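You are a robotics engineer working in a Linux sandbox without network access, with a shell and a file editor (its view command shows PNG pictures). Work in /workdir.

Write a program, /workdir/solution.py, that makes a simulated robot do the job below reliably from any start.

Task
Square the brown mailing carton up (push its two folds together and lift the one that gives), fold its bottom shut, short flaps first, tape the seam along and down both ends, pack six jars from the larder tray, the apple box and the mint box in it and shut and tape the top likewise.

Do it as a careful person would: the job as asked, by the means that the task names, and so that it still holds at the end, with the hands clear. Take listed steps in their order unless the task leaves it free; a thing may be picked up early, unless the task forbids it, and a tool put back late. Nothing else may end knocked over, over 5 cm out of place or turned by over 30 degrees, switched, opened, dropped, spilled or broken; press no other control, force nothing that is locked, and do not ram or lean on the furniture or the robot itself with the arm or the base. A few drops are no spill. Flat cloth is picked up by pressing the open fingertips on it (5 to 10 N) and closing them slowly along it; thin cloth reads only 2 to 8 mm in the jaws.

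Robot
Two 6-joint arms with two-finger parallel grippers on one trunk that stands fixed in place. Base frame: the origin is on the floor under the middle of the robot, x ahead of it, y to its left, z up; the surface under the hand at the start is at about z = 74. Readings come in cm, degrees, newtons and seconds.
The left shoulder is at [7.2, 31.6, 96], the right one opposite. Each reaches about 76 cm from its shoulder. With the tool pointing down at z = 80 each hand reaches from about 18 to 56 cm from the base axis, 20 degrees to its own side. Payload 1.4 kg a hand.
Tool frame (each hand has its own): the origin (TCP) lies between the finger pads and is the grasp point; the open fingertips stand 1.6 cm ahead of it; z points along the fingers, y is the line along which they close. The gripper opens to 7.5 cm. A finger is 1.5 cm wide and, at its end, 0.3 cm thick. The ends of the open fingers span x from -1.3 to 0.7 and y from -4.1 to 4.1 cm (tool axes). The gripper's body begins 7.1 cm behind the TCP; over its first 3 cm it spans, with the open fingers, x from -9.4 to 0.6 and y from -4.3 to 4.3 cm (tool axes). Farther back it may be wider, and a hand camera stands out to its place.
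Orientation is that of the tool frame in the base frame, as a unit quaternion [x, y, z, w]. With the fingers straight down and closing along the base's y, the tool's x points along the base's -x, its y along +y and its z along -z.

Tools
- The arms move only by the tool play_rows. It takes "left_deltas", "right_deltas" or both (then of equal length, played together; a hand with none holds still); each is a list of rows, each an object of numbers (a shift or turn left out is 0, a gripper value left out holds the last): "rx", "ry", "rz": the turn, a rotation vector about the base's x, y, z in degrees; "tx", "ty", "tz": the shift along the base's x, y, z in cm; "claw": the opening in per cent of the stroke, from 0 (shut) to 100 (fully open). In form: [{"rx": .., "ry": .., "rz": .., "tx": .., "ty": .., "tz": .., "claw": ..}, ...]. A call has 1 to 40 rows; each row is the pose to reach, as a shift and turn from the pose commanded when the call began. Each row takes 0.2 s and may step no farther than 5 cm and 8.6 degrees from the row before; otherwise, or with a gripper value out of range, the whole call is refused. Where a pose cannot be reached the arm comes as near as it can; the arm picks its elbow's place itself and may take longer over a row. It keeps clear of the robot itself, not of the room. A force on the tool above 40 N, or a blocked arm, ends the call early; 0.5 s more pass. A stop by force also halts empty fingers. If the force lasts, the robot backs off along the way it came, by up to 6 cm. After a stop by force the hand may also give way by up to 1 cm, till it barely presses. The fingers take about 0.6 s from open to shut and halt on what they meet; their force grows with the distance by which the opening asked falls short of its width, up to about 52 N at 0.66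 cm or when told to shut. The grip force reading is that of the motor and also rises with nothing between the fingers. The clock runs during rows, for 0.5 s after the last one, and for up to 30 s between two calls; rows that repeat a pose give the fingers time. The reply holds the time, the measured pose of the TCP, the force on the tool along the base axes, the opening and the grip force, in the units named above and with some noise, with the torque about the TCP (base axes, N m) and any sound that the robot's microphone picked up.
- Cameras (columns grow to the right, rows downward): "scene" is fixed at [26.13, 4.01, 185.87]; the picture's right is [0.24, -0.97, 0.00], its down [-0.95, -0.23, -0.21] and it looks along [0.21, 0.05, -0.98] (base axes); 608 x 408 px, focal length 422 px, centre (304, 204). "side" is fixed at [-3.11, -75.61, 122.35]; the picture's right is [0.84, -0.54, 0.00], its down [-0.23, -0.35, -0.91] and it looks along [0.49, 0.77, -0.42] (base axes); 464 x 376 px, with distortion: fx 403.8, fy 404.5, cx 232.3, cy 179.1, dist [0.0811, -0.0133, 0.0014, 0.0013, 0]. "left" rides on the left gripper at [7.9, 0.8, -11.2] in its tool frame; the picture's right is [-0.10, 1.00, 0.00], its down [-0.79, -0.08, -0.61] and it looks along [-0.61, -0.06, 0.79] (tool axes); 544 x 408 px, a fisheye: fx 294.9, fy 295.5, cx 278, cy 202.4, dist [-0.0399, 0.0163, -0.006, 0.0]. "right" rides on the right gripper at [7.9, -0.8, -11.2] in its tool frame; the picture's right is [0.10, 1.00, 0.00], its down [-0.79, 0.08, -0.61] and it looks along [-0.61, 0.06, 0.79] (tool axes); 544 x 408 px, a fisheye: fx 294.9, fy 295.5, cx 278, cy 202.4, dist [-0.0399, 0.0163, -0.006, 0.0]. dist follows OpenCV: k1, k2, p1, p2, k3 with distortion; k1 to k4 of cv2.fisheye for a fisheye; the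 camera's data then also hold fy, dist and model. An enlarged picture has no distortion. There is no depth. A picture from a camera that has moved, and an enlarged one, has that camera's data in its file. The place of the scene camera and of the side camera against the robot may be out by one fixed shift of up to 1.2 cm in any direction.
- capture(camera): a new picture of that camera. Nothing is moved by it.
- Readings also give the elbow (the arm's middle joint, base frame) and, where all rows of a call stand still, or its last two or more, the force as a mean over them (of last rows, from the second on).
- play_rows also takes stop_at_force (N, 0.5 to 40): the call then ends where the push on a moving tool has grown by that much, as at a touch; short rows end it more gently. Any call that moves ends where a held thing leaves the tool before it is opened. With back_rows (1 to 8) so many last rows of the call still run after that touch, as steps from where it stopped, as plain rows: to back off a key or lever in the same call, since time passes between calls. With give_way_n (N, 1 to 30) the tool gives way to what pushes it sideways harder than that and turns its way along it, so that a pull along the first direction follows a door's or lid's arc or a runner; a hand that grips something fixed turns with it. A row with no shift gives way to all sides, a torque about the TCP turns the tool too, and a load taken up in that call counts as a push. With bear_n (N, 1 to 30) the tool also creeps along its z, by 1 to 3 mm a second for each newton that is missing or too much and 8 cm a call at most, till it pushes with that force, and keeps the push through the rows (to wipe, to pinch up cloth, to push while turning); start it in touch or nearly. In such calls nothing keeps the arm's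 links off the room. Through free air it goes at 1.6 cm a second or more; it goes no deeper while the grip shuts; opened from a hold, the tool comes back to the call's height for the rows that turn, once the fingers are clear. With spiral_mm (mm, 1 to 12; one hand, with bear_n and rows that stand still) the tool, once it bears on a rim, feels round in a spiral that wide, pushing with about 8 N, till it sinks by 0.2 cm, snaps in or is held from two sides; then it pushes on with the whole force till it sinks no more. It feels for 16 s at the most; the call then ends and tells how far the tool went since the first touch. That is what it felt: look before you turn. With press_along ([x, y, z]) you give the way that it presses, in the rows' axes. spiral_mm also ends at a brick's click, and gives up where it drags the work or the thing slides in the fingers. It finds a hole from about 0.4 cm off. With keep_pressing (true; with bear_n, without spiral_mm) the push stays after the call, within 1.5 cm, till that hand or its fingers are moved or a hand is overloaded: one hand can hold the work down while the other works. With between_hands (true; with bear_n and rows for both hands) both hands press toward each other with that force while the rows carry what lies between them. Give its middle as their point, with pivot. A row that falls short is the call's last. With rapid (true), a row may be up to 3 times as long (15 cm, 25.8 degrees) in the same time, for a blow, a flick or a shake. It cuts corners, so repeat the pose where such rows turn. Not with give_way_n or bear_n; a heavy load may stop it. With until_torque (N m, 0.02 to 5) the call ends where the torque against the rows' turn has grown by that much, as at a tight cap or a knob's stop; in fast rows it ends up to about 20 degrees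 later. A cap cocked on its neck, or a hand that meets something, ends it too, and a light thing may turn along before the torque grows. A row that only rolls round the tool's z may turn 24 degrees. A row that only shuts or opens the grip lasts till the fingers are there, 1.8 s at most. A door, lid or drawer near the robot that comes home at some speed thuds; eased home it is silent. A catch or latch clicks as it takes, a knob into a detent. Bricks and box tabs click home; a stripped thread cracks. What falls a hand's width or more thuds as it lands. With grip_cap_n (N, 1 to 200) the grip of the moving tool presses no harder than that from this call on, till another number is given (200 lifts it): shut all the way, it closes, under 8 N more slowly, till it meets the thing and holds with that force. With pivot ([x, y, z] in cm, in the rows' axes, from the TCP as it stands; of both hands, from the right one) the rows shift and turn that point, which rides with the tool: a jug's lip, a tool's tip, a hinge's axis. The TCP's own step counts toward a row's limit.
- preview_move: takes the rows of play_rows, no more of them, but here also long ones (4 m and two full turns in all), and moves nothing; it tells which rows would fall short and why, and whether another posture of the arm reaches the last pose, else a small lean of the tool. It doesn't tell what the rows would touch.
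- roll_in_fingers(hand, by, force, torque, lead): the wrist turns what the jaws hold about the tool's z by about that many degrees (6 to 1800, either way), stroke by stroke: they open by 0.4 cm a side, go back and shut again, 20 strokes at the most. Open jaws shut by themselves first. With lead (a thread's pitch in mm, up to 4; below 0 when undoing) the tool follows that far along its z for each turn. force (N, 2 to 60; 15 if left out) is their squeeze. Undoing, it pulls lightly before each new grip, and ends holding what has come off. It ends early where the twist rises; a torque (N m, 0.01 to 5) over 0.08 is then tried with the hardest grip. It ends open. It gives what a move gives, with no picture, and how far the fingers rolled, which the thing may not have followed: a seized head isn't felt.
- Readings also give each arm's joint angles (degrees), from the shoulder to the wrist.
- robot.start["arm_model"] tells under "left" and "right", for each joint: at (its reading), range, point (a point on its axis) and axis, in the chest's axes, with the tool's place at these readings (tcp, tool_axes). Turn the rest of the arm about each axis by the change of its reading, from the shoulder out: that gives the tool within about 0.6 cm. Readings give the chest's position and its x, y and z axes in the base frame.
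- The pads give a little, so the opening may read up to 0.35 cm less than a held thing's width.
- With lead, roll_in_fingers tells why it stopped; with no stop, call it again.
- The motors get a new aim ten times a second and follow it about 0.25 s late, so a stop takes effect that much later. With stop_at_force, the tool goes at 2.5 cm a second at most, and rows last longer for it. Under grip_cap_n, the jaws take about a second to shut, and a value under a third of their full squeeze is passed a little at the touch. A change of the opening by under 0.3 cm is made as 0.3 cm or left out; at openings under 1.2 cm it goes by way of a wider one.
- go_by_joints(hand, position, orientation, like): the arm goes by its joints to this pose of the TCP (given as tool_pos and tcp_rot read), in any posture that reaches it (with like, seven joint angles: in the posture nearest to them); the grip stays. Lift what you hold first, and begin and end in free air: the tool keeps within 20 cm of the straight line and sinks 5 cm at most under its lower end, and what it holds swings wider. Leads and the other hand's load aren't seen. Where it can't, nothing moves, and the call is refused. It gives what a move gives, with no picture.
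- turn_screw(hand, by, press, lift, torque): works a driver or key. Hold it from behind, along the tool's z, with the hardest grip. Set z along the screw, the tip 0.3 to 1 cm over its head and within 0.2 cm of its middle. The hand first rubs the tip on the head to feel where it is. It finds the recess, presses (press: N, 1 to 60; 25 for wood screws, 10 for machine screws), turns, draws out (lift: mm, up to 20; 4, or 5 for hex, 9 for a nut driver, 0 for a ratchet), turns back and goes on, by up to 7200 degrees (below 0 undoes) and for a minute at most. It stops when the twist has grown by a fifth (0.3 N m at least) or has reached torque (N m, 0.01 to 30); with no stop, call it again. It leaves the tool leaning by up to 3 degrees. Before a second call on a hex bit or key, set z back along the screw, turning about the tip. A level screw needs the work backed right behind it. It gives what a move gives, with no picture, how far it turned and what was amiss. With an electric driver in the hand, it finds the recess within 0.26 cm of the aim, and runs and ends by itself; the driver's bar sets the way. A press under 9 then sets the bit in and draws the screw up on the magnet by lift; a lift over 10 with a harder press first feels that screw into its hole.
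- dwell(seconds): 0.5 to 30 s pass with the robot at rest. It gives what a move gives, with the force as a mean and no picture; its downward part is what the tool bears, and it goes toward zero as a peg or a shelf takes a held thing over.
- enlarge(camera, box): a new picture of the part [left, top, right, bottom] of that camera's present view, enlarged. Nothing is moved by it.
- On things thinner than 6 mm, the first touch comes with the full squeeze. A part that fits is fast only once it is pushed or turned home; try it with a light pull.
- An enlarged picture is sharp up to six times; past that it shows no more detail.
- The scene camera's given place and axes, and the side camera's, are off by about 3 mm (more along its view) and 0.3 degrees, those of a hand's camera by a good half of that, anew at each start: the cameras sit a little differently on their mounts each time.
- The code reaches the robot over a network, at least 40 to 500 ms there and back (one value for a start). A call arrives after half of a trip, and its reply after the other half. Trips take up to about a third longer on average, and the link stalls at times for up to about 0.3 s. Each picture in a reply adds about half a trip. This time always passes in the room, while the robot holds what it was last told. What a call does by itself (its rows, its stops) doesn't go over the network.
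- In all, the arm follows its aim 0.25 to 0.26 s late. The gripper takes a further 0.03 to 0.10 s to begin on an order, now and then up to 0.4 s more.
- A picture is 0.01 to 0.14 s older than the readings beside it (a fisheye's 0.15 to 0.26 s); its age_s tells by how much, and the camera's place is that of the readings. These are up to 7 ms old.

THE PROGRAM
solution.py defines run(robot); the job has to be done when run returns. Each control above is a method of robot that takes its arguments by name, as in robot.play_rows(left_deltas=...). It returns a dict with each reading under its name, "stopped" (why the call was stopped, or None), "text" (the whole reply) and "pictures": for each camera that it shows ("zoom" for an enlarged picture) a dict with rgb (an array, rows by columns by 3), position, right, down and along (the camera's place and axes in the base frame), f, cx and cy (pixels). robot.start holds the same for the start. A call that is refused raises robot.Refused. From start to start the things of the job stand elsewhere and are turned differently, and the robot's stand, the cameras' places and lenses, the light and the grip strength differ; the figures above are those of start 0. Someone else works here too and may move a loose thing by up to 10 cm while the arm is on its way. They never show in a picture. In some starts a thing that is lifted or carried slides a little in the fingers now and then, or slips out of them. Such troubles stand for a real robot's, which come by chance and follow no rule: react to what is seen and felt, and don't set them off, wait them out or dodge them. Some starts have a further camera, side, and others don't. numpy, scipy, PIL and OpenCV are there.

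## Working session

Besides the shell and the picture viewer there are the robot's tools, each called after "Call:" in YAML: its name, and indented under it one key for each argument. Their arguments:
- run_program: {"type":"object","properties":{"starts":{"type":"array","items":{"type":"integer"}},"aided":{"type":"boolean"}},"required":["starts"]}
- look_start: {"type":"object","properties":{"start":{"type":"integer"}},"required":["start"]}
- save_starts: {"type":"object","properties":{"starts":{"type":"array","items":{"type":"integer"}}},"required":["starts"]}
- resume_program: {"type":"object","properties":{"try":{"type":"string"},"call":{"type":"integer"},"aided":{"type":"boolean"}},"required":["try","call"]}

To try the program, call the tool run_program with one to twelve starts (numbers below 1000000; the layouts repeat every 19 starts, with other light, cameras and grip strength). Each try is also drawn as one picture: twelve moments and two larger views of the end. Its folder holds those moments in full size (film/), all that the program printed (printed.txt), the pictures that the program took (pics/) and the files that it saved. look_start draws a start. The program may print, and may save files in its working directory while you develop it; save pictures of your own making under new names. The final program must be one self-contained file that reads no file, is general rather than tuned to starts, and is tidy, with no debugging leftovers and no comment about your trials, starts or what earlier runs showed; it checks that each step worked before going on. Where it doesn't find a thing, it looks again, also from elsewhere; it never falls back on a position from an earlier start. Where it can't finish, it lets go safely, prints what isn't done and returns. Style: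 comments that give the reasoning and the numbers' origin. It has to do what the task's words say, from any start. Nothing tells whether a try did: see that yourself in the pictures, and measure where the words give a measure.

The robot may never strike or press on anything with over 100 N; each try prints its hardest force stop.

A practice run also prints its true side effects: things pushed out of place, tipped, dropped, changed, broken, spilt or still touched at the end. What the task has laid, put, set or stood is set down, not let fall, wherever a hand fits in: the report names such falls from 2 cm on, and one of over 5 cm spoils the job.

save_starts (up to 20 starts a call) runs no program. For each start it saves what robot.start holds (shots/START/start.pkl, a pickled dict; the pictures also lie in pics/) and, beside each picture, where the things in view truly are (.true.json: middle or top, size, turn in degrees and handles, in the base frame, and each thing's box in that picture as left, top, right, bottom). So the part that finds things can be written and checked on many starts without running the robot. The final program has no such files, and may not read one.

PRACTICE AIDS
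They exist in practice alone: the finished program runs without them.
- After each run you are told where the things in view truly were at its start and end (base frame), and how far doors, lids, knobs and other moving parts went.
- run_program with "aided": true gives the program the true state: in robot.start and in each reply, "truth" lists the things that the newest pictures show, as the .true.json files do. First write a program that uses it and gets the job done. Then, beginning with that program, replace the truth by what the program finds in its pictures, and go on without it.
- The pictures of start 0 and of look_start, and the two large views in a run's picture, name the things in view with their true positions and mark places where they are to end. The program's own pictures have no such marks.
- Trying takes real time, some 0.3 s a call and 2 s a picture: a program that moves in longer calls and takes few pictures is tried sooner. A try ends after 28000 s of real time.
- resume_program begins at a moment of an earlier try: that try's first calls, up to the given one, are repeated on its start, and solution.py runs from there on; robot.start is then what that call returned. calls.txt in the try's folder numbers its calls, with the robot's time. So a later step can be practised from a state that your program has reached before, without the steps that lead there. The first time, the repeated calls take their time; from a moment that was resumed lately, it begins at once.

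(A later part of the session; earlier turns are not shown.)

View /workdir/m1.png

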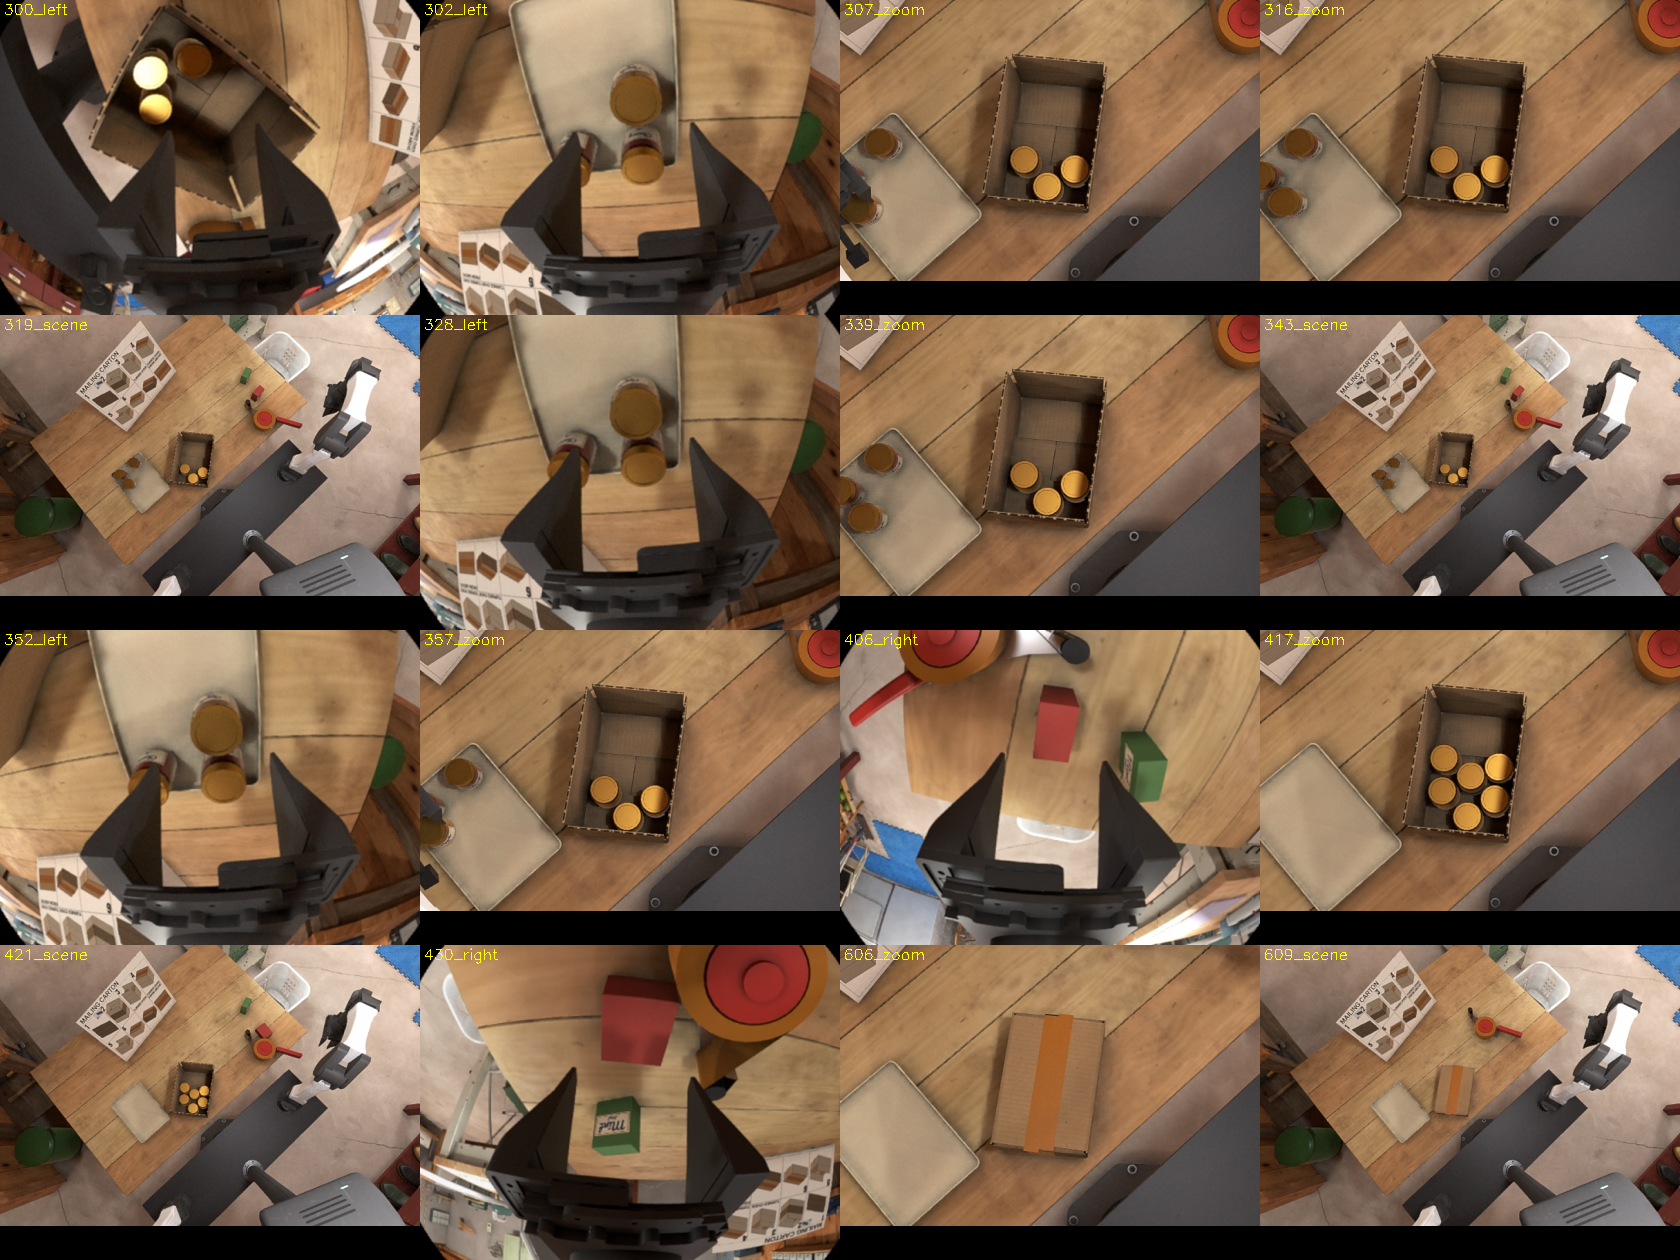

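```bash
cd /workdir && cat src/i_job.py
```

```text
# ------------------------------------------------------------------- the job

class Job(Bench):
    def __init__(self, robot):
        Bench.__init__(self, robot)
        self.packed = {}      # each packed thing's pose in the carton's frame
        self.parking = None
        # Should the present step be broken off: other ways in which the carton may then be, and the flap that was in work.
        self.maybe, self.in_work = [], []

    # ---- planning

    def plan(self):
        """Chooses where the carton is squared, taped and packed, and where the gun waits meanwhile."""
        gun = self.things["tape gun"]
        gone = ("carton", "bench", gun.name)
        squaring, bottom, laying, top = squaring_work(), sealing_work(ON_FLAPS), laying_work(), sealing_work(ON_BOTTOM)

        def sealing_place(work, height, near):
            def margins(frame):
                if height == ON_BOTTOM:     # the packed carton has to leave the gun's own place free
                    yield gun.distance(placed(frame, work.shapes[0]))
                yield from self.margins(work.at(frame), gone)
                yield self.corner_hold(frame, height, gone)[1]
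            return best(places(np.arange(34, 49), np.arange(-14, 9), range(110, 139, 4), near), margins)

        self.standing, a = sealing_place(bottom, ON_FLAPS, place(42, -7, 126))
        self.upright, b = sealing_place(top, ON_BOTTOM, place(40, -2, 122))

        def lane_margins(flat):
            yield from self.margins(squaring.at(flat), gone)
            yield self.slant_for(tube(flat, 90), self.standing, gone)[1]

        def spot_margins(spot):
            yield from self.margins(laying.at(spot), gone)
            yield self.slant_for(laid_down(spot), self.upright, gone)[1]

        self.lane, c = best(places(np.arange(40, 53, 1.5), np.arange(-24, 9, 1.5), range(-15, 16, 5), self.flat), lane_margins)
        self.spot, d = best(places(np.arange(38, 53, 2), np.arange(-14, 5, 2), range(100, 126, 5), place(42, -6, 115)), spot_margins)
        works = [squaring.at(self.lane), bottom.at(self.standing), laying.at(self.spot), top.at(self.upright)]
        balls = np.vstack([b for w in works for b in w.shapes[:2] + [arm_and_hand(*hold) for hold in w.holds]])
        taken = Balls(balls[balls[:, 2] - balls[:, 3] < TABLE + 9])
        grip, _ = self.handiest("right", gun, gun.grips())

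        def parking_margins(pose):
            yield self.support(pose(np.array([HUB, ROLLER, (-1, 0, 0)]))) - 1
            for g in (TAPE_GRIP, grip):
                yield from self.reach("right", gun, g, pose)
            yield from self.margins(Work([], [gun.shape(pose)], []), ("bench", gun.name))
            yield taken.distance(gun.shape(pose))

        self.parking, e = best(places(np.arange(16, 55, 2), np.arange(-66, -10, 2), range(-180, 180, 10),
                                      place(35, -46, 60, TABLE + GUN_Z)), parking_margins)
        self.note("margins", a, b, c, d, e)
        if min(a, b, c, d, e) < -0.5:
            raise Failed("there is no room on the bench to work in")

    def slant_for(self, carton, goal, ignore=("carton", "bench")):
        """The slant at which the left hand can best raise the carton, and its margin."""
        return best(SLANTS, lambda s: self.margins(raising_work(carton, goal, s), ignore))

    def corner_hold(self, frame, height, ignore=("carton", "bench")):
        """The left hand's hold that keeps farthest from the gun on its way round the near end, and its margin."""
        guns = [frame @ gun_at(height, *s) for s in ((8, 1.2, 25), *ROUND_CORNER, (12.55, -5, 50), (12.55, -5, 36))]
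        swept = Balls(np.vstack([b for g in guns for b in (
            placed(g, Gun.balls), placed(g @ TAPE_GRIP, hand_shape(2.2)), arm_shape("right", g @ TAPE_GRIP))]))

        def margins(hold):
            yield swept.distance(arm_shape("left", hold)) - 1.8     # the handle's end sways by that much
            yield swept.distance(placed(hold, hand_shape(0.0))) - 0.5
            yield from self.margins(Work([("left", hold, 0)], [], []), ignore)

        return best([frame @ hold for hold in corner_holds(height)], margins)

    # ---- keeping track of the carton

    def see_carton(self, others=(), flaps=(), skews=()):
        """Fits the carton, or one of the other ways in which it may be, to a new picture; tells how far it has moved."""
        rig, before = self.rig, self.carton

        def look(guesses, half, reach, turn, share=0.05):
            view = rig.close_up(guesses[0].middle, half)
            edges = EdgeMap(view, silhouette(view, np.vstack([arm.shape(arm.at) for arm in rig.arms.values()]), 0.5))
            fits = [fit_carton(edges, guess, reach, turn, flaps, skews) for guess in guesses]
            # A lying carton's outline finds up to 6 cm more of edge on a standing one than that does itself.
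            fit = max(fits, key=lambda f: f.score + 6 * (f is fits[0]))
            self.note("fit", view, fit)
            # Where it is expected, little has to show: seen from straight above, an open carton is hardly more than its rim.
            least = np.interp(min(change(fit.carton.pose, guess.pose) for guess in [before, *others]), [1, 4], [0.01, share])
            return fit.carton if fit.share > least else None

        if any(arm.push.any() for arm in rig.arms.values()):
            found = look([before], 24, 4, 12.5) or before      # with a hand pressing on it, it cannot have gone far
        else:
            found = look([before, *others], 24, 12, 25) or look([before, *others], 40, 24, 90, 0.09)
            if found is not None and np.linalg.norm(found.middle - before.middle) > 5:
                found = look([found], 24, 4, 12.5, 0.035)
        if found is None:
            raise Failed("cannot make out the carton")
        self.things["carton"] = found
        for name, pose in self.packed.items():
            self.things[name].pose = self.carton.pose @ pose
        return change(before.pose, found.pose)

    def hover(self, claw, **poses):
        """Brings the hands to poses in the carton's frame, following the carton if it is moved meanwhile."""
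        for _ in range(4):
            for side, pose in poses.items():
                self.rig.travel(side, self.carton.pose @ pose, claw[side] if isinstance(claw, dict) else claw)
            if self.see_carton() < 2:
                return
        raise Failed("the carton does not keep still")

    def slide(self, goal, holds, slack=1.0, press=3, above=3):
        """Drags the carton to where the goal is, under shut fingertips whose holds on its top are given in its frame."""
        rig, up = self.rig, self.carton.pose.R[2]

        def off():
            return max(np.linalg.norm(self.carton.middle - goal.middle) / 1.3, self.carton.pose.gap(goal.pose)[1] / 3.5) / slack

        for arm in rig.arms.values():
            arm.contact = TIP
        for _ in range(4):
            if off() < 1:
                return
            self.hover(0, **{s: hold.shifted(above * up) for s, hold in holds.items()})
            before = self.carton
            rig.move(**{s: before.pose @ hold.shifted(0.8 * up) for s, hold in holds.items()}, step=1)
            rise = rig.feel({s: before.pose @ hold for s, hold in holds.items()})
            start, end = ({s: c.pose @ hold.shifted(rise.get(s, -0.5) * up) for s, hold in holds.items()} for c in (before, goal))
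            # The joints' friction takes 2.5 N a hand, and the carton's half of what presses on it.
            pull = {s: (2.5 + press / 2) * unit(end[s].p - start[s].p) * min(1, start[s].gap(end[s])[0] / 2) for s in SIDES}
            rig.move(**start, push=-press * EZ, rows=2)
            rig.move(**end, push={s: pull[s] - press * EZ for s in SIDES}, step=1.2, turn=3)
            rig.move(**end, push=-press * EZ)
            rig.move(**{s: p.shifted((above + 1) * EZ) for s, p in end.items()}, push=0)
            self.things["carton"] = goal
            self.see_carton([before])
        if off() > 2.3:
            raise Failed("the carton cannot be slid to its place")

    # ---- squaring

    @property
    def flat(self):
        """The frame of the carton as it lies flat, or lay before its walls were raised."""
        return self.carton.pose @ tube(Pose(), 90 + self.carton.skew).pose.inv()

    def on_flat(self, **poses):
        """From the flat carton's frame to that of the carton."""
        return {side: self.carton.pose.inv() @ self.flat @ pose for side, pose in poses.items()}

    def raise_walls(self):
        """Pushes the folds together and lifts the right one, whose short wall lies underneath and so can swing up.
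        Tells by how much the right hand felt the bench to be higher than thought."""
        rig, left, right, begin = self.rig, self.rig.left, self.rig.right, 90 + self.carton.skew
        rise = dict(left=0, right=0)

        def hands(angle, apart=0.0, up=0.0):
            return dict(left=self.flat @ left_stop(apart, rise["left"] + up), right=self.flat @ right_lift(angle, apart, rise["right"] + up))

        def press(angle, force, **how):
            poses = hands(angle)
            way = unit(poses["left"](LEFT_STOP) - poses["right"](RIGHT_LIFT))
            rig.move(**poses, push=dict(left=-force * way, right=force * way), rows=3, **how)
            return np.linalg.norm(left.at(LEFT_STOP) - right.at(RIGHT_LIFT))

        for force in (13, 18, 24):
            if begin < 12:
                self.slide(tube(self.lane, begin), self.on_flat(left=drag("left"), right=drag("right")))
            left.contact, right.contact = LEFT_STOP, RIGHT_LIFT
            self.hover(dict(left=0, right=100), **self.on_flat(left=left_stop(1.2, 3.5), right=right_lift(begin, 1.2, 3.5)))
            rig.move(**hands(begin, 1.2, 0.6), step=1.5)
            if begin >= 12:
                break
            touch = hands(FLAT, 1.2)
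            rise.update(rig.feel(dict(left=touch["left"], right=touch["right"].shifted(-0.75 * EZ))))
            rig.move(**hands(FLAT, 1.2), push=0)
            rig.move(**hands(FLAT), step=0.4)
            span = press(FLAT, 6, step=0.5, hold=1)
            press(10, 6, step=0.5)
            press(10, force, step=0.5, hold=1)
            press(16, force - 2, step=0.8)
            # At 28 degrees the folds are 1.1 cm nearer to each other; a carton that only tilts keeps its length.
            shrunk = span - press(28, force - 5, step=0.8)
            self.note("shrunk", rise, span, shrunk)
            if shrunk > 0.6:
                break
            press(FLAT, 3, step=0.8)
            rig.move(**hands(FLAT, 1.2), push=0)
            rig.move(**hands(FLAT, 1.2, 3.5))
            rise.update(left=0, right=0)
            self.see_carton()
        else:
            raise Failed("the carton's folds do not give")
        for angle, force in ((max(begin, 38), 6), (max(begin, 50), 4), (max(begin, 70), 3), (90, 2)):
            press(angle, force, step=0.8)
        self.things["carton"] = tube(self.flat, 90)
        self.see_carton()
        return rise["right"]

    def square(self):
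        for _ in range(3):
            if self.carton.skew > -15:
                return
            self.set_creases()
        if self.carton.skew <= -15:
            raise Failed("the carton does not stay square")

    def set_creases(self):
        rig = self.rig
        self.maybe = [tube(self.lane, angle) for angle in (FLAT, 45, 90)]
        rise = self.raise_walls()

        # The creases spring back by some 43 degrees, so the walls are folded that far past square and held a while.
        def astride(angle, **how):
            return self.flat @ right_straddle(angle, **how).shifted(rise * EZ)

        axes = self.flat.R
        rig.move(right=[astride(90, lean=29, drop=1.0), astride(92)], step=0.8, turn=4)
        rig.move(right=astride(92), push=axes @ vec(0, 2, -7), rows=3)
        rig.move(left=rig.left.aim.shifted(axes @ vec(0, 3, 3)), push=0)
        rig.travel("left", READY["left"])
        rig.move(right=[astride(a) for a in np.arange(96, 133, 4)], push=axes @ vec(0, 1, -6), step=1)
        rig.call("dwell", seconds=8)
        rig.move(right=[astride(115)] + [astride(a).shifted(axes @ vec(0, -1, 1)) for a in (100, 85)], push=0, step=0.8)
        rig.move(right=rig.right.aim.shifted(axes @ vec(-3, -4, 4)))
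        rig.travel("right", READY["right"])
        self.see_carton(self.maybe[:2], skews=LYING_SKEWS)

    def stand(self, goal):
        """Takes the lying carton by the upper one of the flaps that face the robot and stands it up, these flaps on top.
        A standing one is moved by the same flap."""
        rig, arm, height = self.rig, self.rig.left, self.carton.height

        def there():
            return not self.carton.lying and change(self.carton.pose, goal) < 5

        if there():
            return
        self.square()
        arm.contact = TIP
        slant, _ = self.slant_for(self.carton, goal)
        hold = flap_hold(height, slant, 18 * self.carton.lying)
        self.hover(100, left=hold.shifted(-5 * hold.R[:, 2]))
        before, grip = self.carton, self.carton.pose @ hold
        path = raising(before, goal, slant)
        self.maybe = [before, before.changed(goal), before.changed(tip_at(
            vec(*goal.p[:2], TABLE + HALF_WIDE + CARD / 2), goal.R @ rot(EX, -90), vec(0, 0, height - DEEP / 2)))]
        rig.move(left=grip, step=1.5)
        rig.move(left=grip, claw=0, hold=4, grip_cap_n=20)
        if not 0.1 < arm.gap < 1:
            raise Failed("cannot get hold of the carton's flap")
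        arm.carry(jaws=arm.gap)
        rig.move(left=path, step=1.5, turn=5)
        end = goal @ flap_hold(height, slant, 0)
        rig.move(left=end, step=0.5, turn=3)
        arm.carry()
        self.things["carton"] = before.changed(goal)
        rig.move(left=end, claw=50, hold=2, grip_cap_n=200)
        rig.move(left=end.shifted(-5 * end.R[:, 2]))
        rig.travel("left", READY["left"])
        self.see_carton(self.maybe[::2], skews=STANDING_SKEWS if height == ON_FLAPS else ())
        if not there():
            raise Failed("the carton does not stand where it should")

    # ---- folding

    def spread_long(self):
        """A long flap that leans in by 3 degrees bars the short ones; bent outward by 20, it springs back to upright."""
        poses = spreading(self.carton.height)
        self.hover(0, right=poses[0].shifted(4 * EZ))
        self.rig.move(right=[self.carton.pose @ p for p in poses + [poses[0].shifted(4 * EZ)]], step=2)

    def fold_short(self, flap):
        """Folds a short flap past level, after which it rests at about 60 degrees."""
        rig, arm, height, out = self.rig, self.rig.right, self.carton.height, FACING[flap]
        for attempt in range(4):
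            begin = max(self.carton.angles[flap], 0)
            if begin > 40:
                return
            if attempt:
                self.spread_long()
            arm.contact, self.in_work = vec(-2, 0, 0), [flap]
            back = [short_fold(flap, height, begin).shifted(2.5 * EZ)]
< truncated lines 288-342 >
...height, r), 0, -5 * EZ * (r < 0)) for r in rises]))

    def fold(self):
        """Shuts the four flaps, the short ones first, and leaves the left hand holding the long ones down."""
        rig, left, right, height = self.rig, self.rig.left, self.rig.right, self.carton.height
        if min(self.carton.angles[FIRST:]) > 36:
            return self.press_long()
        above_pin = Pose((-3, 0, height + 8), down(-90, 24))
        if self.carton.angles[FIRST] > 36:
            self.start_long(FIRST)
            rig.play(dict(left=self.fork_rows(FIRST, np.linspace(52, 90, 9))))
            rig.travel("right", self.carton.pose @ above_pin, 0)
        else:
            if height == ON_BOTTOM:     # the hands have brushed the flaps while packing
                self.spread_long()
            else:
                self.stand(self.standing)
            self.fold_short(FAR)
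            self.fold_short(NEAR)
            self.hover(0, right=bar(height, 5.5))
            self.fold_first()
            rig.move(right=self.carton.pose @ above_pin)
        self.carton.angles[:3] = 90, 90, 90
        self.see_carton()

        # Pinning that flap with 14 N also holds the carton against the push on the second.
        right.contact = TIP_EDGE
        rig.move(right=self.carton.pose @ pin(height).shifted(1.5 * EZ), step=2)
        rig.move(right=self.carton.pose @ pin(height), push=-3 * EZ, step=0.5)
        rig.move(right=right.aim, push=-14 * EZ, rows=3)
        self.check_level(right, "first")
        rig.move(left=left.aim.shifted(self.carton.pose.R @ vec(1, 0, 2.5)), push=0, step=1)
        rig.move(left=left.aim.shifted(self.carton.pose.R @ vec(9, 0, 4)))
        self.start_long(SECOND)
        rig.play(dict(left=self.fork_rows(SECOND, np.linspace(52, 90, 9))))
        left.contact = TIP_EDGE
        rig.move(left=left.aim, push=-20 * EZ, rows=3)
        rig.move(right=self.carton.pose @ pin(height).shifted(4 * EZ), push=0, step=1.2)
        self.carton.angles[SECOND] = 90
        right.contact = TIP
        self.check_level(left, "second")
        if self.astray:
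            raise Failed("the carton has left its place")

    @property
    def station(self):
        return self.standing if self.carton.height == ON_FLAPS else self.upright

    @property
    def astray(self):
        """Folding shifts the carton by up to 3 cm; from 5 on, the arms would meet in taping it."""
        return change(self.carton.pose, self.station) > 4.5

    def check_level(self, arm, which):
        """A hand that presses a flap shut has to end on the lid; one that stays behind has a fingertip caught in the seam."""
        miss = arm.at(arm.contact) - arm.aim(arm.contact)
        self.note("level", which, miss[2], miss @ self.carton.pose.R[:, 1])
        if miss[2] > 1.5 or arm is self.rig.left and abs(miss @ self.carton.pose.R[:, 1]) > 1.5:
            raise Failed("the %s long flap does not shut" % which)

    def press_long(self):
        """Both long flaps, which rest about half shut, are pressed level by the left hand's two fingertips."""
        rig, height = self.rig, self.carton.height
        if self.astray:
            # A flap takes 5 N to hold down there, and the packed carton weighs 11 N.
            holds = {s: lid_drag(s, height, 3) for s in SIDES}
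            self.slide(self.carton.changed(self.station), holds, 1.6, 8 if height == ON_FLAPS else 13, 6)
            rig.travel("right", READY["right"])
        pose, gap = fork(SECOND, height, 90, 1.5)
        rig.left.contact = TIP_EDGE
        self.hover(claw_for(gap), left=pose.shifted(7.5 * EZ))
        rig.move(left=self.carton.pose @ pose, push=-7 * EZ, step=0.8)
        rig.move(left=rig.left.aim, push=-20 * EZ, rows=3)
        self.carton.angles = [90] * 4
        self.check_level(rig.left, "second")

    # ---- taping

    def fetch_gun(self, gun):
        """Brings the gun to the carton's far end, hanging as it should."""
        for _ in range(3):
            if self.take("right", gun, [TAPE_GRIP]) is None:
                raise Failed("the tape gun is out of reach")
            self.hover(0, right=gun_at(self.carton.height, *gun_start(self.carton.height)) @ TAPE_GRIP)
            if gun_sits_right(self.rig.look("right"), self.rig.right.at @ TAPE_GRIP.inv()):
                return
            self.put("right", self.parking)
        raise Failed("the tape gun keeps sliding in the fingers")

    def lay_strip(self):
        """One strip, with the left hand on the shut flaps and the gun in the right."""
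        rig = self.rig
        strip = Strip(rig, self.carton)
        whole = strip.begin()
        if whole:
            # The tape now holds the flaps; the left hand makes way and holds the carton by its corner.
            corner, _ = self.corner_hold(self.carton.pose, self.carton.height)
            rig.move(left=rig.left.aim.shifted(2.5 * EZ), push=0, step=1)
            rig.move(left=corner.shifted(2 * EZ), claw=0)
            rig.move(left=corner, step=0.7)
            rig.move(left=corner, push=-15 * EZ, rows=3)
            whole = strip.end()
        self.note("strip", whole, strip.harder)
        self.carton.taped = whole
        strip.let_up()
        rig.move(left=rig.left.aim.shifted(2.5 * EZ), push=0, step=1)
        rig.move(left=rig.left.aim.shifted(4 * EZ - 3 * rig.left.aim.R[:, 2]), step=1.5)
        rig.travel("left", READY["left"])
        strip.leave()
        rig.right.contact = rig.left.contact = TIP

    def tape(self):
        gun = self.things["tape gun"]
        if not self.carton.taped:
            if not self.rig.left.push.any():
                if self.astray or self.handiest("right", gun, [TAPE_GRIP])[1] < 0.8:
                    self.bring(gun, self.parking)
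                self.fold()
            self.fetch_gun(gun)
            self.lay_strip()
            self.put("right", self.parking)
        self.bring(gun, self.parking)
        self.see_carton([self.carton.released()])
        if not self.carton.taped:
            raise Failed("the tape does not hold the flaps from end to end")

    # ---- turning over

    def lay_down(self):
        """A fingertip on each end wall, to one side of the carton's weight: lifted, it swings onto its side by itself."""
        rig = self.rig
        # Where it was taped, the right hand cannot get round its far end.
        self.slide(self.carton.changed(self.spot @ BEFORE_PINCH), {s: lid_drag(s) for s in SIDES}, 2.2)
        for side in SIDES:
            rig.arms[side].contact = PINCH_TIPS[side]
        self.hover(0, **{s: beside_pinch(s, Pose(PINCH)) for s in SIDES})
        self.maybe = [self.carton, laid_down(self.spot), Carton(self.spot @ Pose((0, -10, 0)), ON_BOTTOM)]

        def hands(*axes, apart=0.0):
            return {s: [pinch(s, axis, apart) for axis in axes] for s in SIDES}

        def squeeze(axis):
            return {s: -7 * hand_sign(s) * axis.R[:, 0] for s in SIDES}

        first = self.carton.pose @ Pose(PINCH)
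        rig.move(**hands(first, apart=1.5))
        rig.move(**hands(first), step=0.6)
        rig.move(**hands(first), push=squeeze(first), rows=4, hold=1)
        rig.move(**hands(first.shifted((PINCH_CLEAR - PINCH[2]) * EZ)), step=1)
        # If it hangs short of level, the flaps' edge lands first: the hands go forward as they sink, so that it need not slide.
        high, *sinking, last = (self.spot @ Pose((0, y, z)) for y, z in ((3, PINCH_CLEAR), (3, 15.5), (-1, 12.8), (0, PINCH_LYING - 0.2)))
        rig.move(**hands(high), push=squeeze(high), step=1.2, turn=3, hold=3)
        rig.move(**hands(*sinking, last), step=0.8)
        rig.move(**hands(last, apart=0.3), push=0, rows=3)
        rig.move(**hands(last, apart=2))
        rig.move(**{s: beside_pinch(s, last) for s in SIDES})
        self.things["carton"] = laid_down(self.spot)
        for side in SIDES:
            rig.arms[side].contact = TIP
            rig.travel(side, READY[side])
        self.see_carton(self.maybe[::2])

    def turn_over(self):
        if self.carton.height == ON_FLAPS:
            self.lay_down()
        if self.carton.height == ON_FLAPS:
            raise Failed("the carton does not turn over")
        self.stand(self.upright)

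    # ---- packing

    def pack(self, side, names, slot):
        """Packs one of the named things: one that has been begun with, else the nearest that is handy."""
        rig, arm = self.rig, self.rig.arms[side]
        choice = sorted((self.things[n] for n in names if n not in self.packed), key=lambda t: (t.home is None, t.centre[0]))
        thing, tall = choice[0], choice[0].tall
        grips = [top_grip(yaw, slot.lean) for yaw in (sorted(range(-180, 180, 15), key=abs) if isinstance(thing, Jar) else (0, 180))]
        if thing.home is None:
            thing = next((t for t in choice if self.handiest(side, t, grips)[1] > 0.8), thing)
        self.make_way(side)
        grip = self.fetch(side, thing, grips)
        hold = slot_pose(slot, tall) @ top_grip(0, slot.lean)
        self.see_carton()
        # The way in: half way to the middle and 1.5 cm over the flaps' edges, tilted if the arm needs it; then over its place.
        over = self.carton.pose @ hold.shifted(vec(-slot.x / 2, -slot.y / 2, ON_BOTTOM + HINGE_TO_EDGE + 1.5 - FLOOR))
        entry = eased(side, over, over(0, 0, tall))
        rig.travel(side, entry)
        # Should it land on a rim, it is tried a little to the middle, to the empty end, and to either side.
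        for shift in ((0, 0), -0.6 * unit((slot.x, slot.y)), (-0.7, 0), (-0.3, 0.7), (-0.3, -0.7), (0.6, 0)):
            frame = self.carton.pose
            way_down = frame @ hold.shifted(vec(slot.dx + shift[0], slot.dy + shift[1], 0))
            above = way_down.shifted(7.8 * EZ)
            above = eased(side, above, above(0, 0, tall), 3)
            rig.move(**{side: above}, step=2, turn=5, hold=1)
            if arm.adrift:
                arm.catch_up()
            if self.lower(side, way_down):
                break
            self.note("blocked", frame.inv()(arm.at.p) - hold.p)
            rig.move(**{side: arm.aim.shifted(1.5 * EZ)})
            self.see_carton()
        else:
            raise Failed("the %s does not go into the carton" % thing.name)
        hold = frame @ hold
        rig.move(**{side: Pose((*hold.p[:2], arm.aim.p[2]), hold.R)}, step=0.7)
        self.let_go(side, hold @ grip.inv(), 0.5)
        rig.move(**{side: [above, entry]}, step=2.5)
        # It was felt to go down to the floor. Glare or a flap may hide it now, so it is amiss only if it is seen lying.
        view = rig.look(side)
        found = self.search(thing, view, thing.centre, 5) or self.search(thing, view, thing.centre, 7, True)
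        self.note("packed", thing.name, found and frame.inv()(found.p) - frame.inv()(thing.pose.p))
        thing.pose = found or thing.pose
        if thing.rest is not thing.rests[0]:
            raise Failed("the %s has fallen over in the carton" % thing.name)
        self.packed[thing.name] = frame.inv() @ thing.pose

    def close_top(self):
        for name in self.packed:
            del self.things[name]
        self.packed = {}
        self.fold()

    def return_gun(self):
        gun = self.things["tape gun"]
        self.bring(gun, gun.home)
        self.clear_view(READY)
        self.refind(gun)
        if change(gun.pose, gun.home) > 3.5:
            raise Failed("the tape gun is not back in its place")

    # ---- the whole

    def steps(self):
        jars = ["jar %d" % k for k in range(1, 7)]
        return [("look the bench over", self.survey), ("find room to work in", self.plan),
                ("move the tape gun aside", lambda: self.bring(self.things["tape gun"], self.parking)),
                ("square the carton up", self.square), ("stand it bottom up", lambda: self.stand(self.standing)),
                ("fold the bottom shut", self.fold), ("tape the bottom", self.tape), ("turn the carton over", self.turn_over),
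                *[("pack jar %d" % (k + 1), functools.partial(self.pack, "left", jars, SLOTS[k])) for k in range(6)],
                *[("pack the " + name, functools.partial(self.pack, "right", [name], slot)) for name, slot in zip(BOXES, SLOTS[6:])],
                ("fold the top shut", self.close_top), ("tape the top", self.tape), ("put the tape gun back", self.return_gun)]

    def recover(self):
        """Takes both hands clear and looks how things stand."""
        if self.parking and not self.carton.taped and max(self.carton.angles) > 60:
            # The flaps spring back, unless the beginning of a strip holds them.
            self.maybe, self.things["carton"] = [self.carton] * (min(self.carton.angles) == 90), self.carton.released()
        for side in reversed(SIDES):
            self.withdraw(side)
        if self.parking is None:
            return
        stiff = self.carton.taped or self.carton.height == ON_BOTTOM
        self.see_carton(self.maybe, self.in_work, () if stiff else LYING_SKEWS if self.carton.lying else STANDING_SKEWS)
        gun = self.things["tape gun"]
        if gun.fallen:
            for box in self.loose(Box):     # it may have hit them as it fell
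                box.fallen = True
            self.refind(gun)
        for thing in self.loose():
            # What cannot be found now may lie hidden by the gun; it is looked for again when it is needed.
            with contextlib.suppress(Failed):
                if thing.fallen:
                    self.refind(thing)
        self.right_gun(gun)

    def persist(self, step, tries=5):
        """Does a step. Each one starts from how things stand, so after a mishap it is simply begun again."""
        for attempt in range(tries):
            try:
                if attempt:
                    self.recover()
                step()
                self.maybe, self.in_work = [], []
                return
            except Failed as mishap:
                self.note("MISHAP", mishap)
                if attempt == tries - 1:
                    raise

    def give_up(self):
        """Lets go of everything, and puts the gun back if that can still be done."""
            self.persist(self.recover, 1)
        gun = self.things.get("tape gun")
        if gun and gun.home:
                self.persist(self.return_gun, 2)
        for side in SIDES:
                self.withdraw(side)


def run(robot):
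    job = Job(robot)
    steps = job.steps()
    for k, (name, step) in enumerate(steps):
        try:
            job.persist(step)
        except Exception as reason:     # whatever it was, the hands have to come clear
            job.give_up()
            print("Not done: %s (%s)." % (", ".join(name for name, _ in steps[k:]), reason))
            return
    print("Done: the carton is packed and taped.")
```

```bash
cd /workdir && for s in 245 248 251 252; do echo "== $s"; ls runs/094_start$s/pics/*.png | sed 's/.*pics\///; s/.png//' | tr '\n' ' ' | cut -c330-3000; echo; done; sed -n 1,400p src/h_bench.py | grep -n "def \|raise" | head -80
```

```text
== 245
67_zoom 076_zoom 080_zoom 097_zoom 100_zoom 118_zoom 131_zoom 134_zoom 143_zoom 146_zoom 152_zoom 154_zoom 160_zoom 162_zoom 167_zoom 174_zoom 177_zoom 185_zoom 189_zoom 195_right 202_zoom 203_right 212_right 218_zoom 219_right 252_zoom 256_zoom 263_zoom 267_zoom 279_zoom 282_zoom 290_zoom 293_left 298_zoom 307_left 310_left 315_zoom 324_left 327_left 332_zoom 341_left 343_left 355_zoom 358_scene 359_zoom 360_zoom 361_zoom 362_zoom 363_zoom 364_zoom 367_left 372_zoom 381_left 384_left 389_zoom 398_left 400_left 406_zoom 415_left 418_right 424_zoom 433_right 435_right 437_right 442_zoom 452_right 454_zoom 457_zoom 462_zoom 465_zoom 470_zoom 472_zoom 476_zoom 480_zoom 483_zoom 491_zoom 495_zoom 500_right 506_zoom 507_right 539_zoom 541_right 553_zoom 

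== 248
18_zoom 121_zoom 127_zoom 129_zoom 135_zoom 137_zoom 142_zoom 148_zoom 151_zoom 159_zoom 163_zoom 169_right 176_zoom 177_right 212_zoom 216_zoom 223_zoom 226_zoom 239_zoom 242_zoom 250_zoom 253_left 258_zoom 268_left 270_left 275_zoom 285_left 287_left 292_zoom 302_left 304_left 309_zoom 319_left 321_left 334_left 339_zoom 349_left 351_left 363_left 369_zoom 378_left 381_right 387_zoom 396_right 398_right 411_right 416_zoom 425_right 428_zoom 431_zoom 436_zoom 438_zoom 443_zoom 446_zoom 450_zoom 454_zoom 457_zoom 464_zoom 468_zoom 474_right 480_zoom 481_right 489_right 491_right 498_zoom 499_right 531_zoom 533_right 545_zoom 

== 251
70_zoom 078_zoom 082_zoom 104_zoom 116_zoom 119_zoom 129_zoom 132_zoom 138_zoom 140_zoom 146_zoom 148_zoom 153_zoom 160_zoom 163_zoom 171_zoom 176_zoom 181_right 188_zoom 189_right 220_zoom 223_zoom 226_zoom 235_zoom 238_zoom 243_right 249_zoom 250_right 259_right 265_zoom 266_right 297_zoom 299_zoom 302_zoom 311_zoom 314_zoom 318_right 325_zoom 326_right 354_zoom 357_zoom 360_zoom 368_zoom 371_zoom 376_right 382_zoom 383_right 413_zoom 417_zoom 425_zoom 428_zoom 436_zoom 439_zoom 448_zoom 451_zoom 463_zoom 466_zoom 474_zoom 476_left 481_zoom 491_left 493_left 498_zoom 507_left 509_left 515_zoom 524_left 526_left 531_zoom 541_left 543_left 555_left 560_zoom 570_left 572_left 584_left 589_zoom 599_left 602_right 607_zoom 616_right 618_right 620_right 633_right 638_zoom 647_right 649_zoom 652_zoom 658_zoom 660_zoom 665_zoom 667_zoom 671_zoom 675_zoom 678_zoom 686_zoom 690_zoom 695_right 701_zoom 702_right 734_zoom 736_right 748_zoom 

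== 252
t 056_left 057_right 059_left 060_right 063_left 064_right 067_scene 068_zoom 069_zoom 070_zoom 071_zoom 075_right 093_zoom 101_zoom 105_zoom 122_zoom 134_zoom 137_zoom 146_zoom 149_zoom 154_zoom 157_zoom 162_zoom 165_zoom 169_zoom 175_zoom 178_zoom 186_zoom 190_zoom 196_right 203_zoom 204_right 237_zoom 240_zoom 249_zoom 252_zoom 265_zoom 267_zoom 276_zoom 278_left 284_zoom 293_left 295_left 301_zoom 310_left 312_left 318_zoom 327_left 329_left 341_zoom 344_scene 345_zoom 346_zoom 347_zoom 348_zoom 351_left 356_zoom 366_left 368_left 380_left 385_zoom 395_left 397_left 410_left 415_zoom 424_left 428_right 433_zoom 442_right 445_right 457_right 462_zoom 468_zoom 472_zoom 476_zoom 480_zoom 488_right 490_zoom 494_zoom 499_zoom 501_zoom 506_zoom 508_zoom 512_zoom 517_zoom 520_zoom 527_zoom 531_zoom 536_right 543_zoom 544_right 579_zoom 580_zoom 582_right 594_zoom 

13:    def __init__(self, robot):
19:    def carton(self):
22:    def loose(self, kind=Thing):
27:    def map(self):
33:    def survey(self):
45:    def support(self, points):
49:    def on_bench(self, point, depth=56):
53:    def take_stock(self, bench):
55:        def find(things, floor=TABLE, others=()):
64:                raise Failed("cannot find the " + things[-1].name)
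77:    def over_carton(self, point):
80:    def in_carton(self, point):
83:    def in_tray(self, point):
88:    def floor_under(self, point):
93:    def search(self, thing, view, near, half, fallen=False):
110:    def clear_view(self, poses):
115:    def wide_views(self, near):
126:    def refind(self, thing, side=None):
139:            raise Failed("cannot find the " + thing.name)
145:    def margins(self, work, ignore=()):
156:    def opening(self, thing, grip, pose):
160:    def reach(self, side, thing, grip, pose=None):
169:    def handiest(self, side, thing, grips, pose=None):
173:    def free_places(self, thing, rests, count=40):
189:    def take(self, side, thing, grips):
218:        raise Failed("cannot get hold of the " + thing.name)
220:    def lower(self, side, hold):
225:    def let_go(self, side, pose, opening=2.0):
239:    def put(self, side, pose, anyhow=False):
245:            raise Failed("something is in the way of the " + thing.name)
249:    def usable(self, thing, pose, holds=None):
254:    def make_way(self, side):
260:    def drag(self, thing):
262:        def room(shift):
269:        def margins(hold):
280:            raise Failed("the %s is out of reach" % thing.name)
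293:    def shift(self, thing, goals):
295:        def best_move(poses):
315:    def bring(self, thing, goal):
320:        raise Failed("the %s cannot be brought to its place" % thing.name)
322:    def fetch(self, side, thing, grips):
330:        raise Failed("the %s is out of reach" % thing.name)
332:    def right_gun(self, gun):
335:        def roomy(pose):
347:        raise Failed("the tape gun cannot be laid on its plate")
349:    def withdraw(self, side):
```

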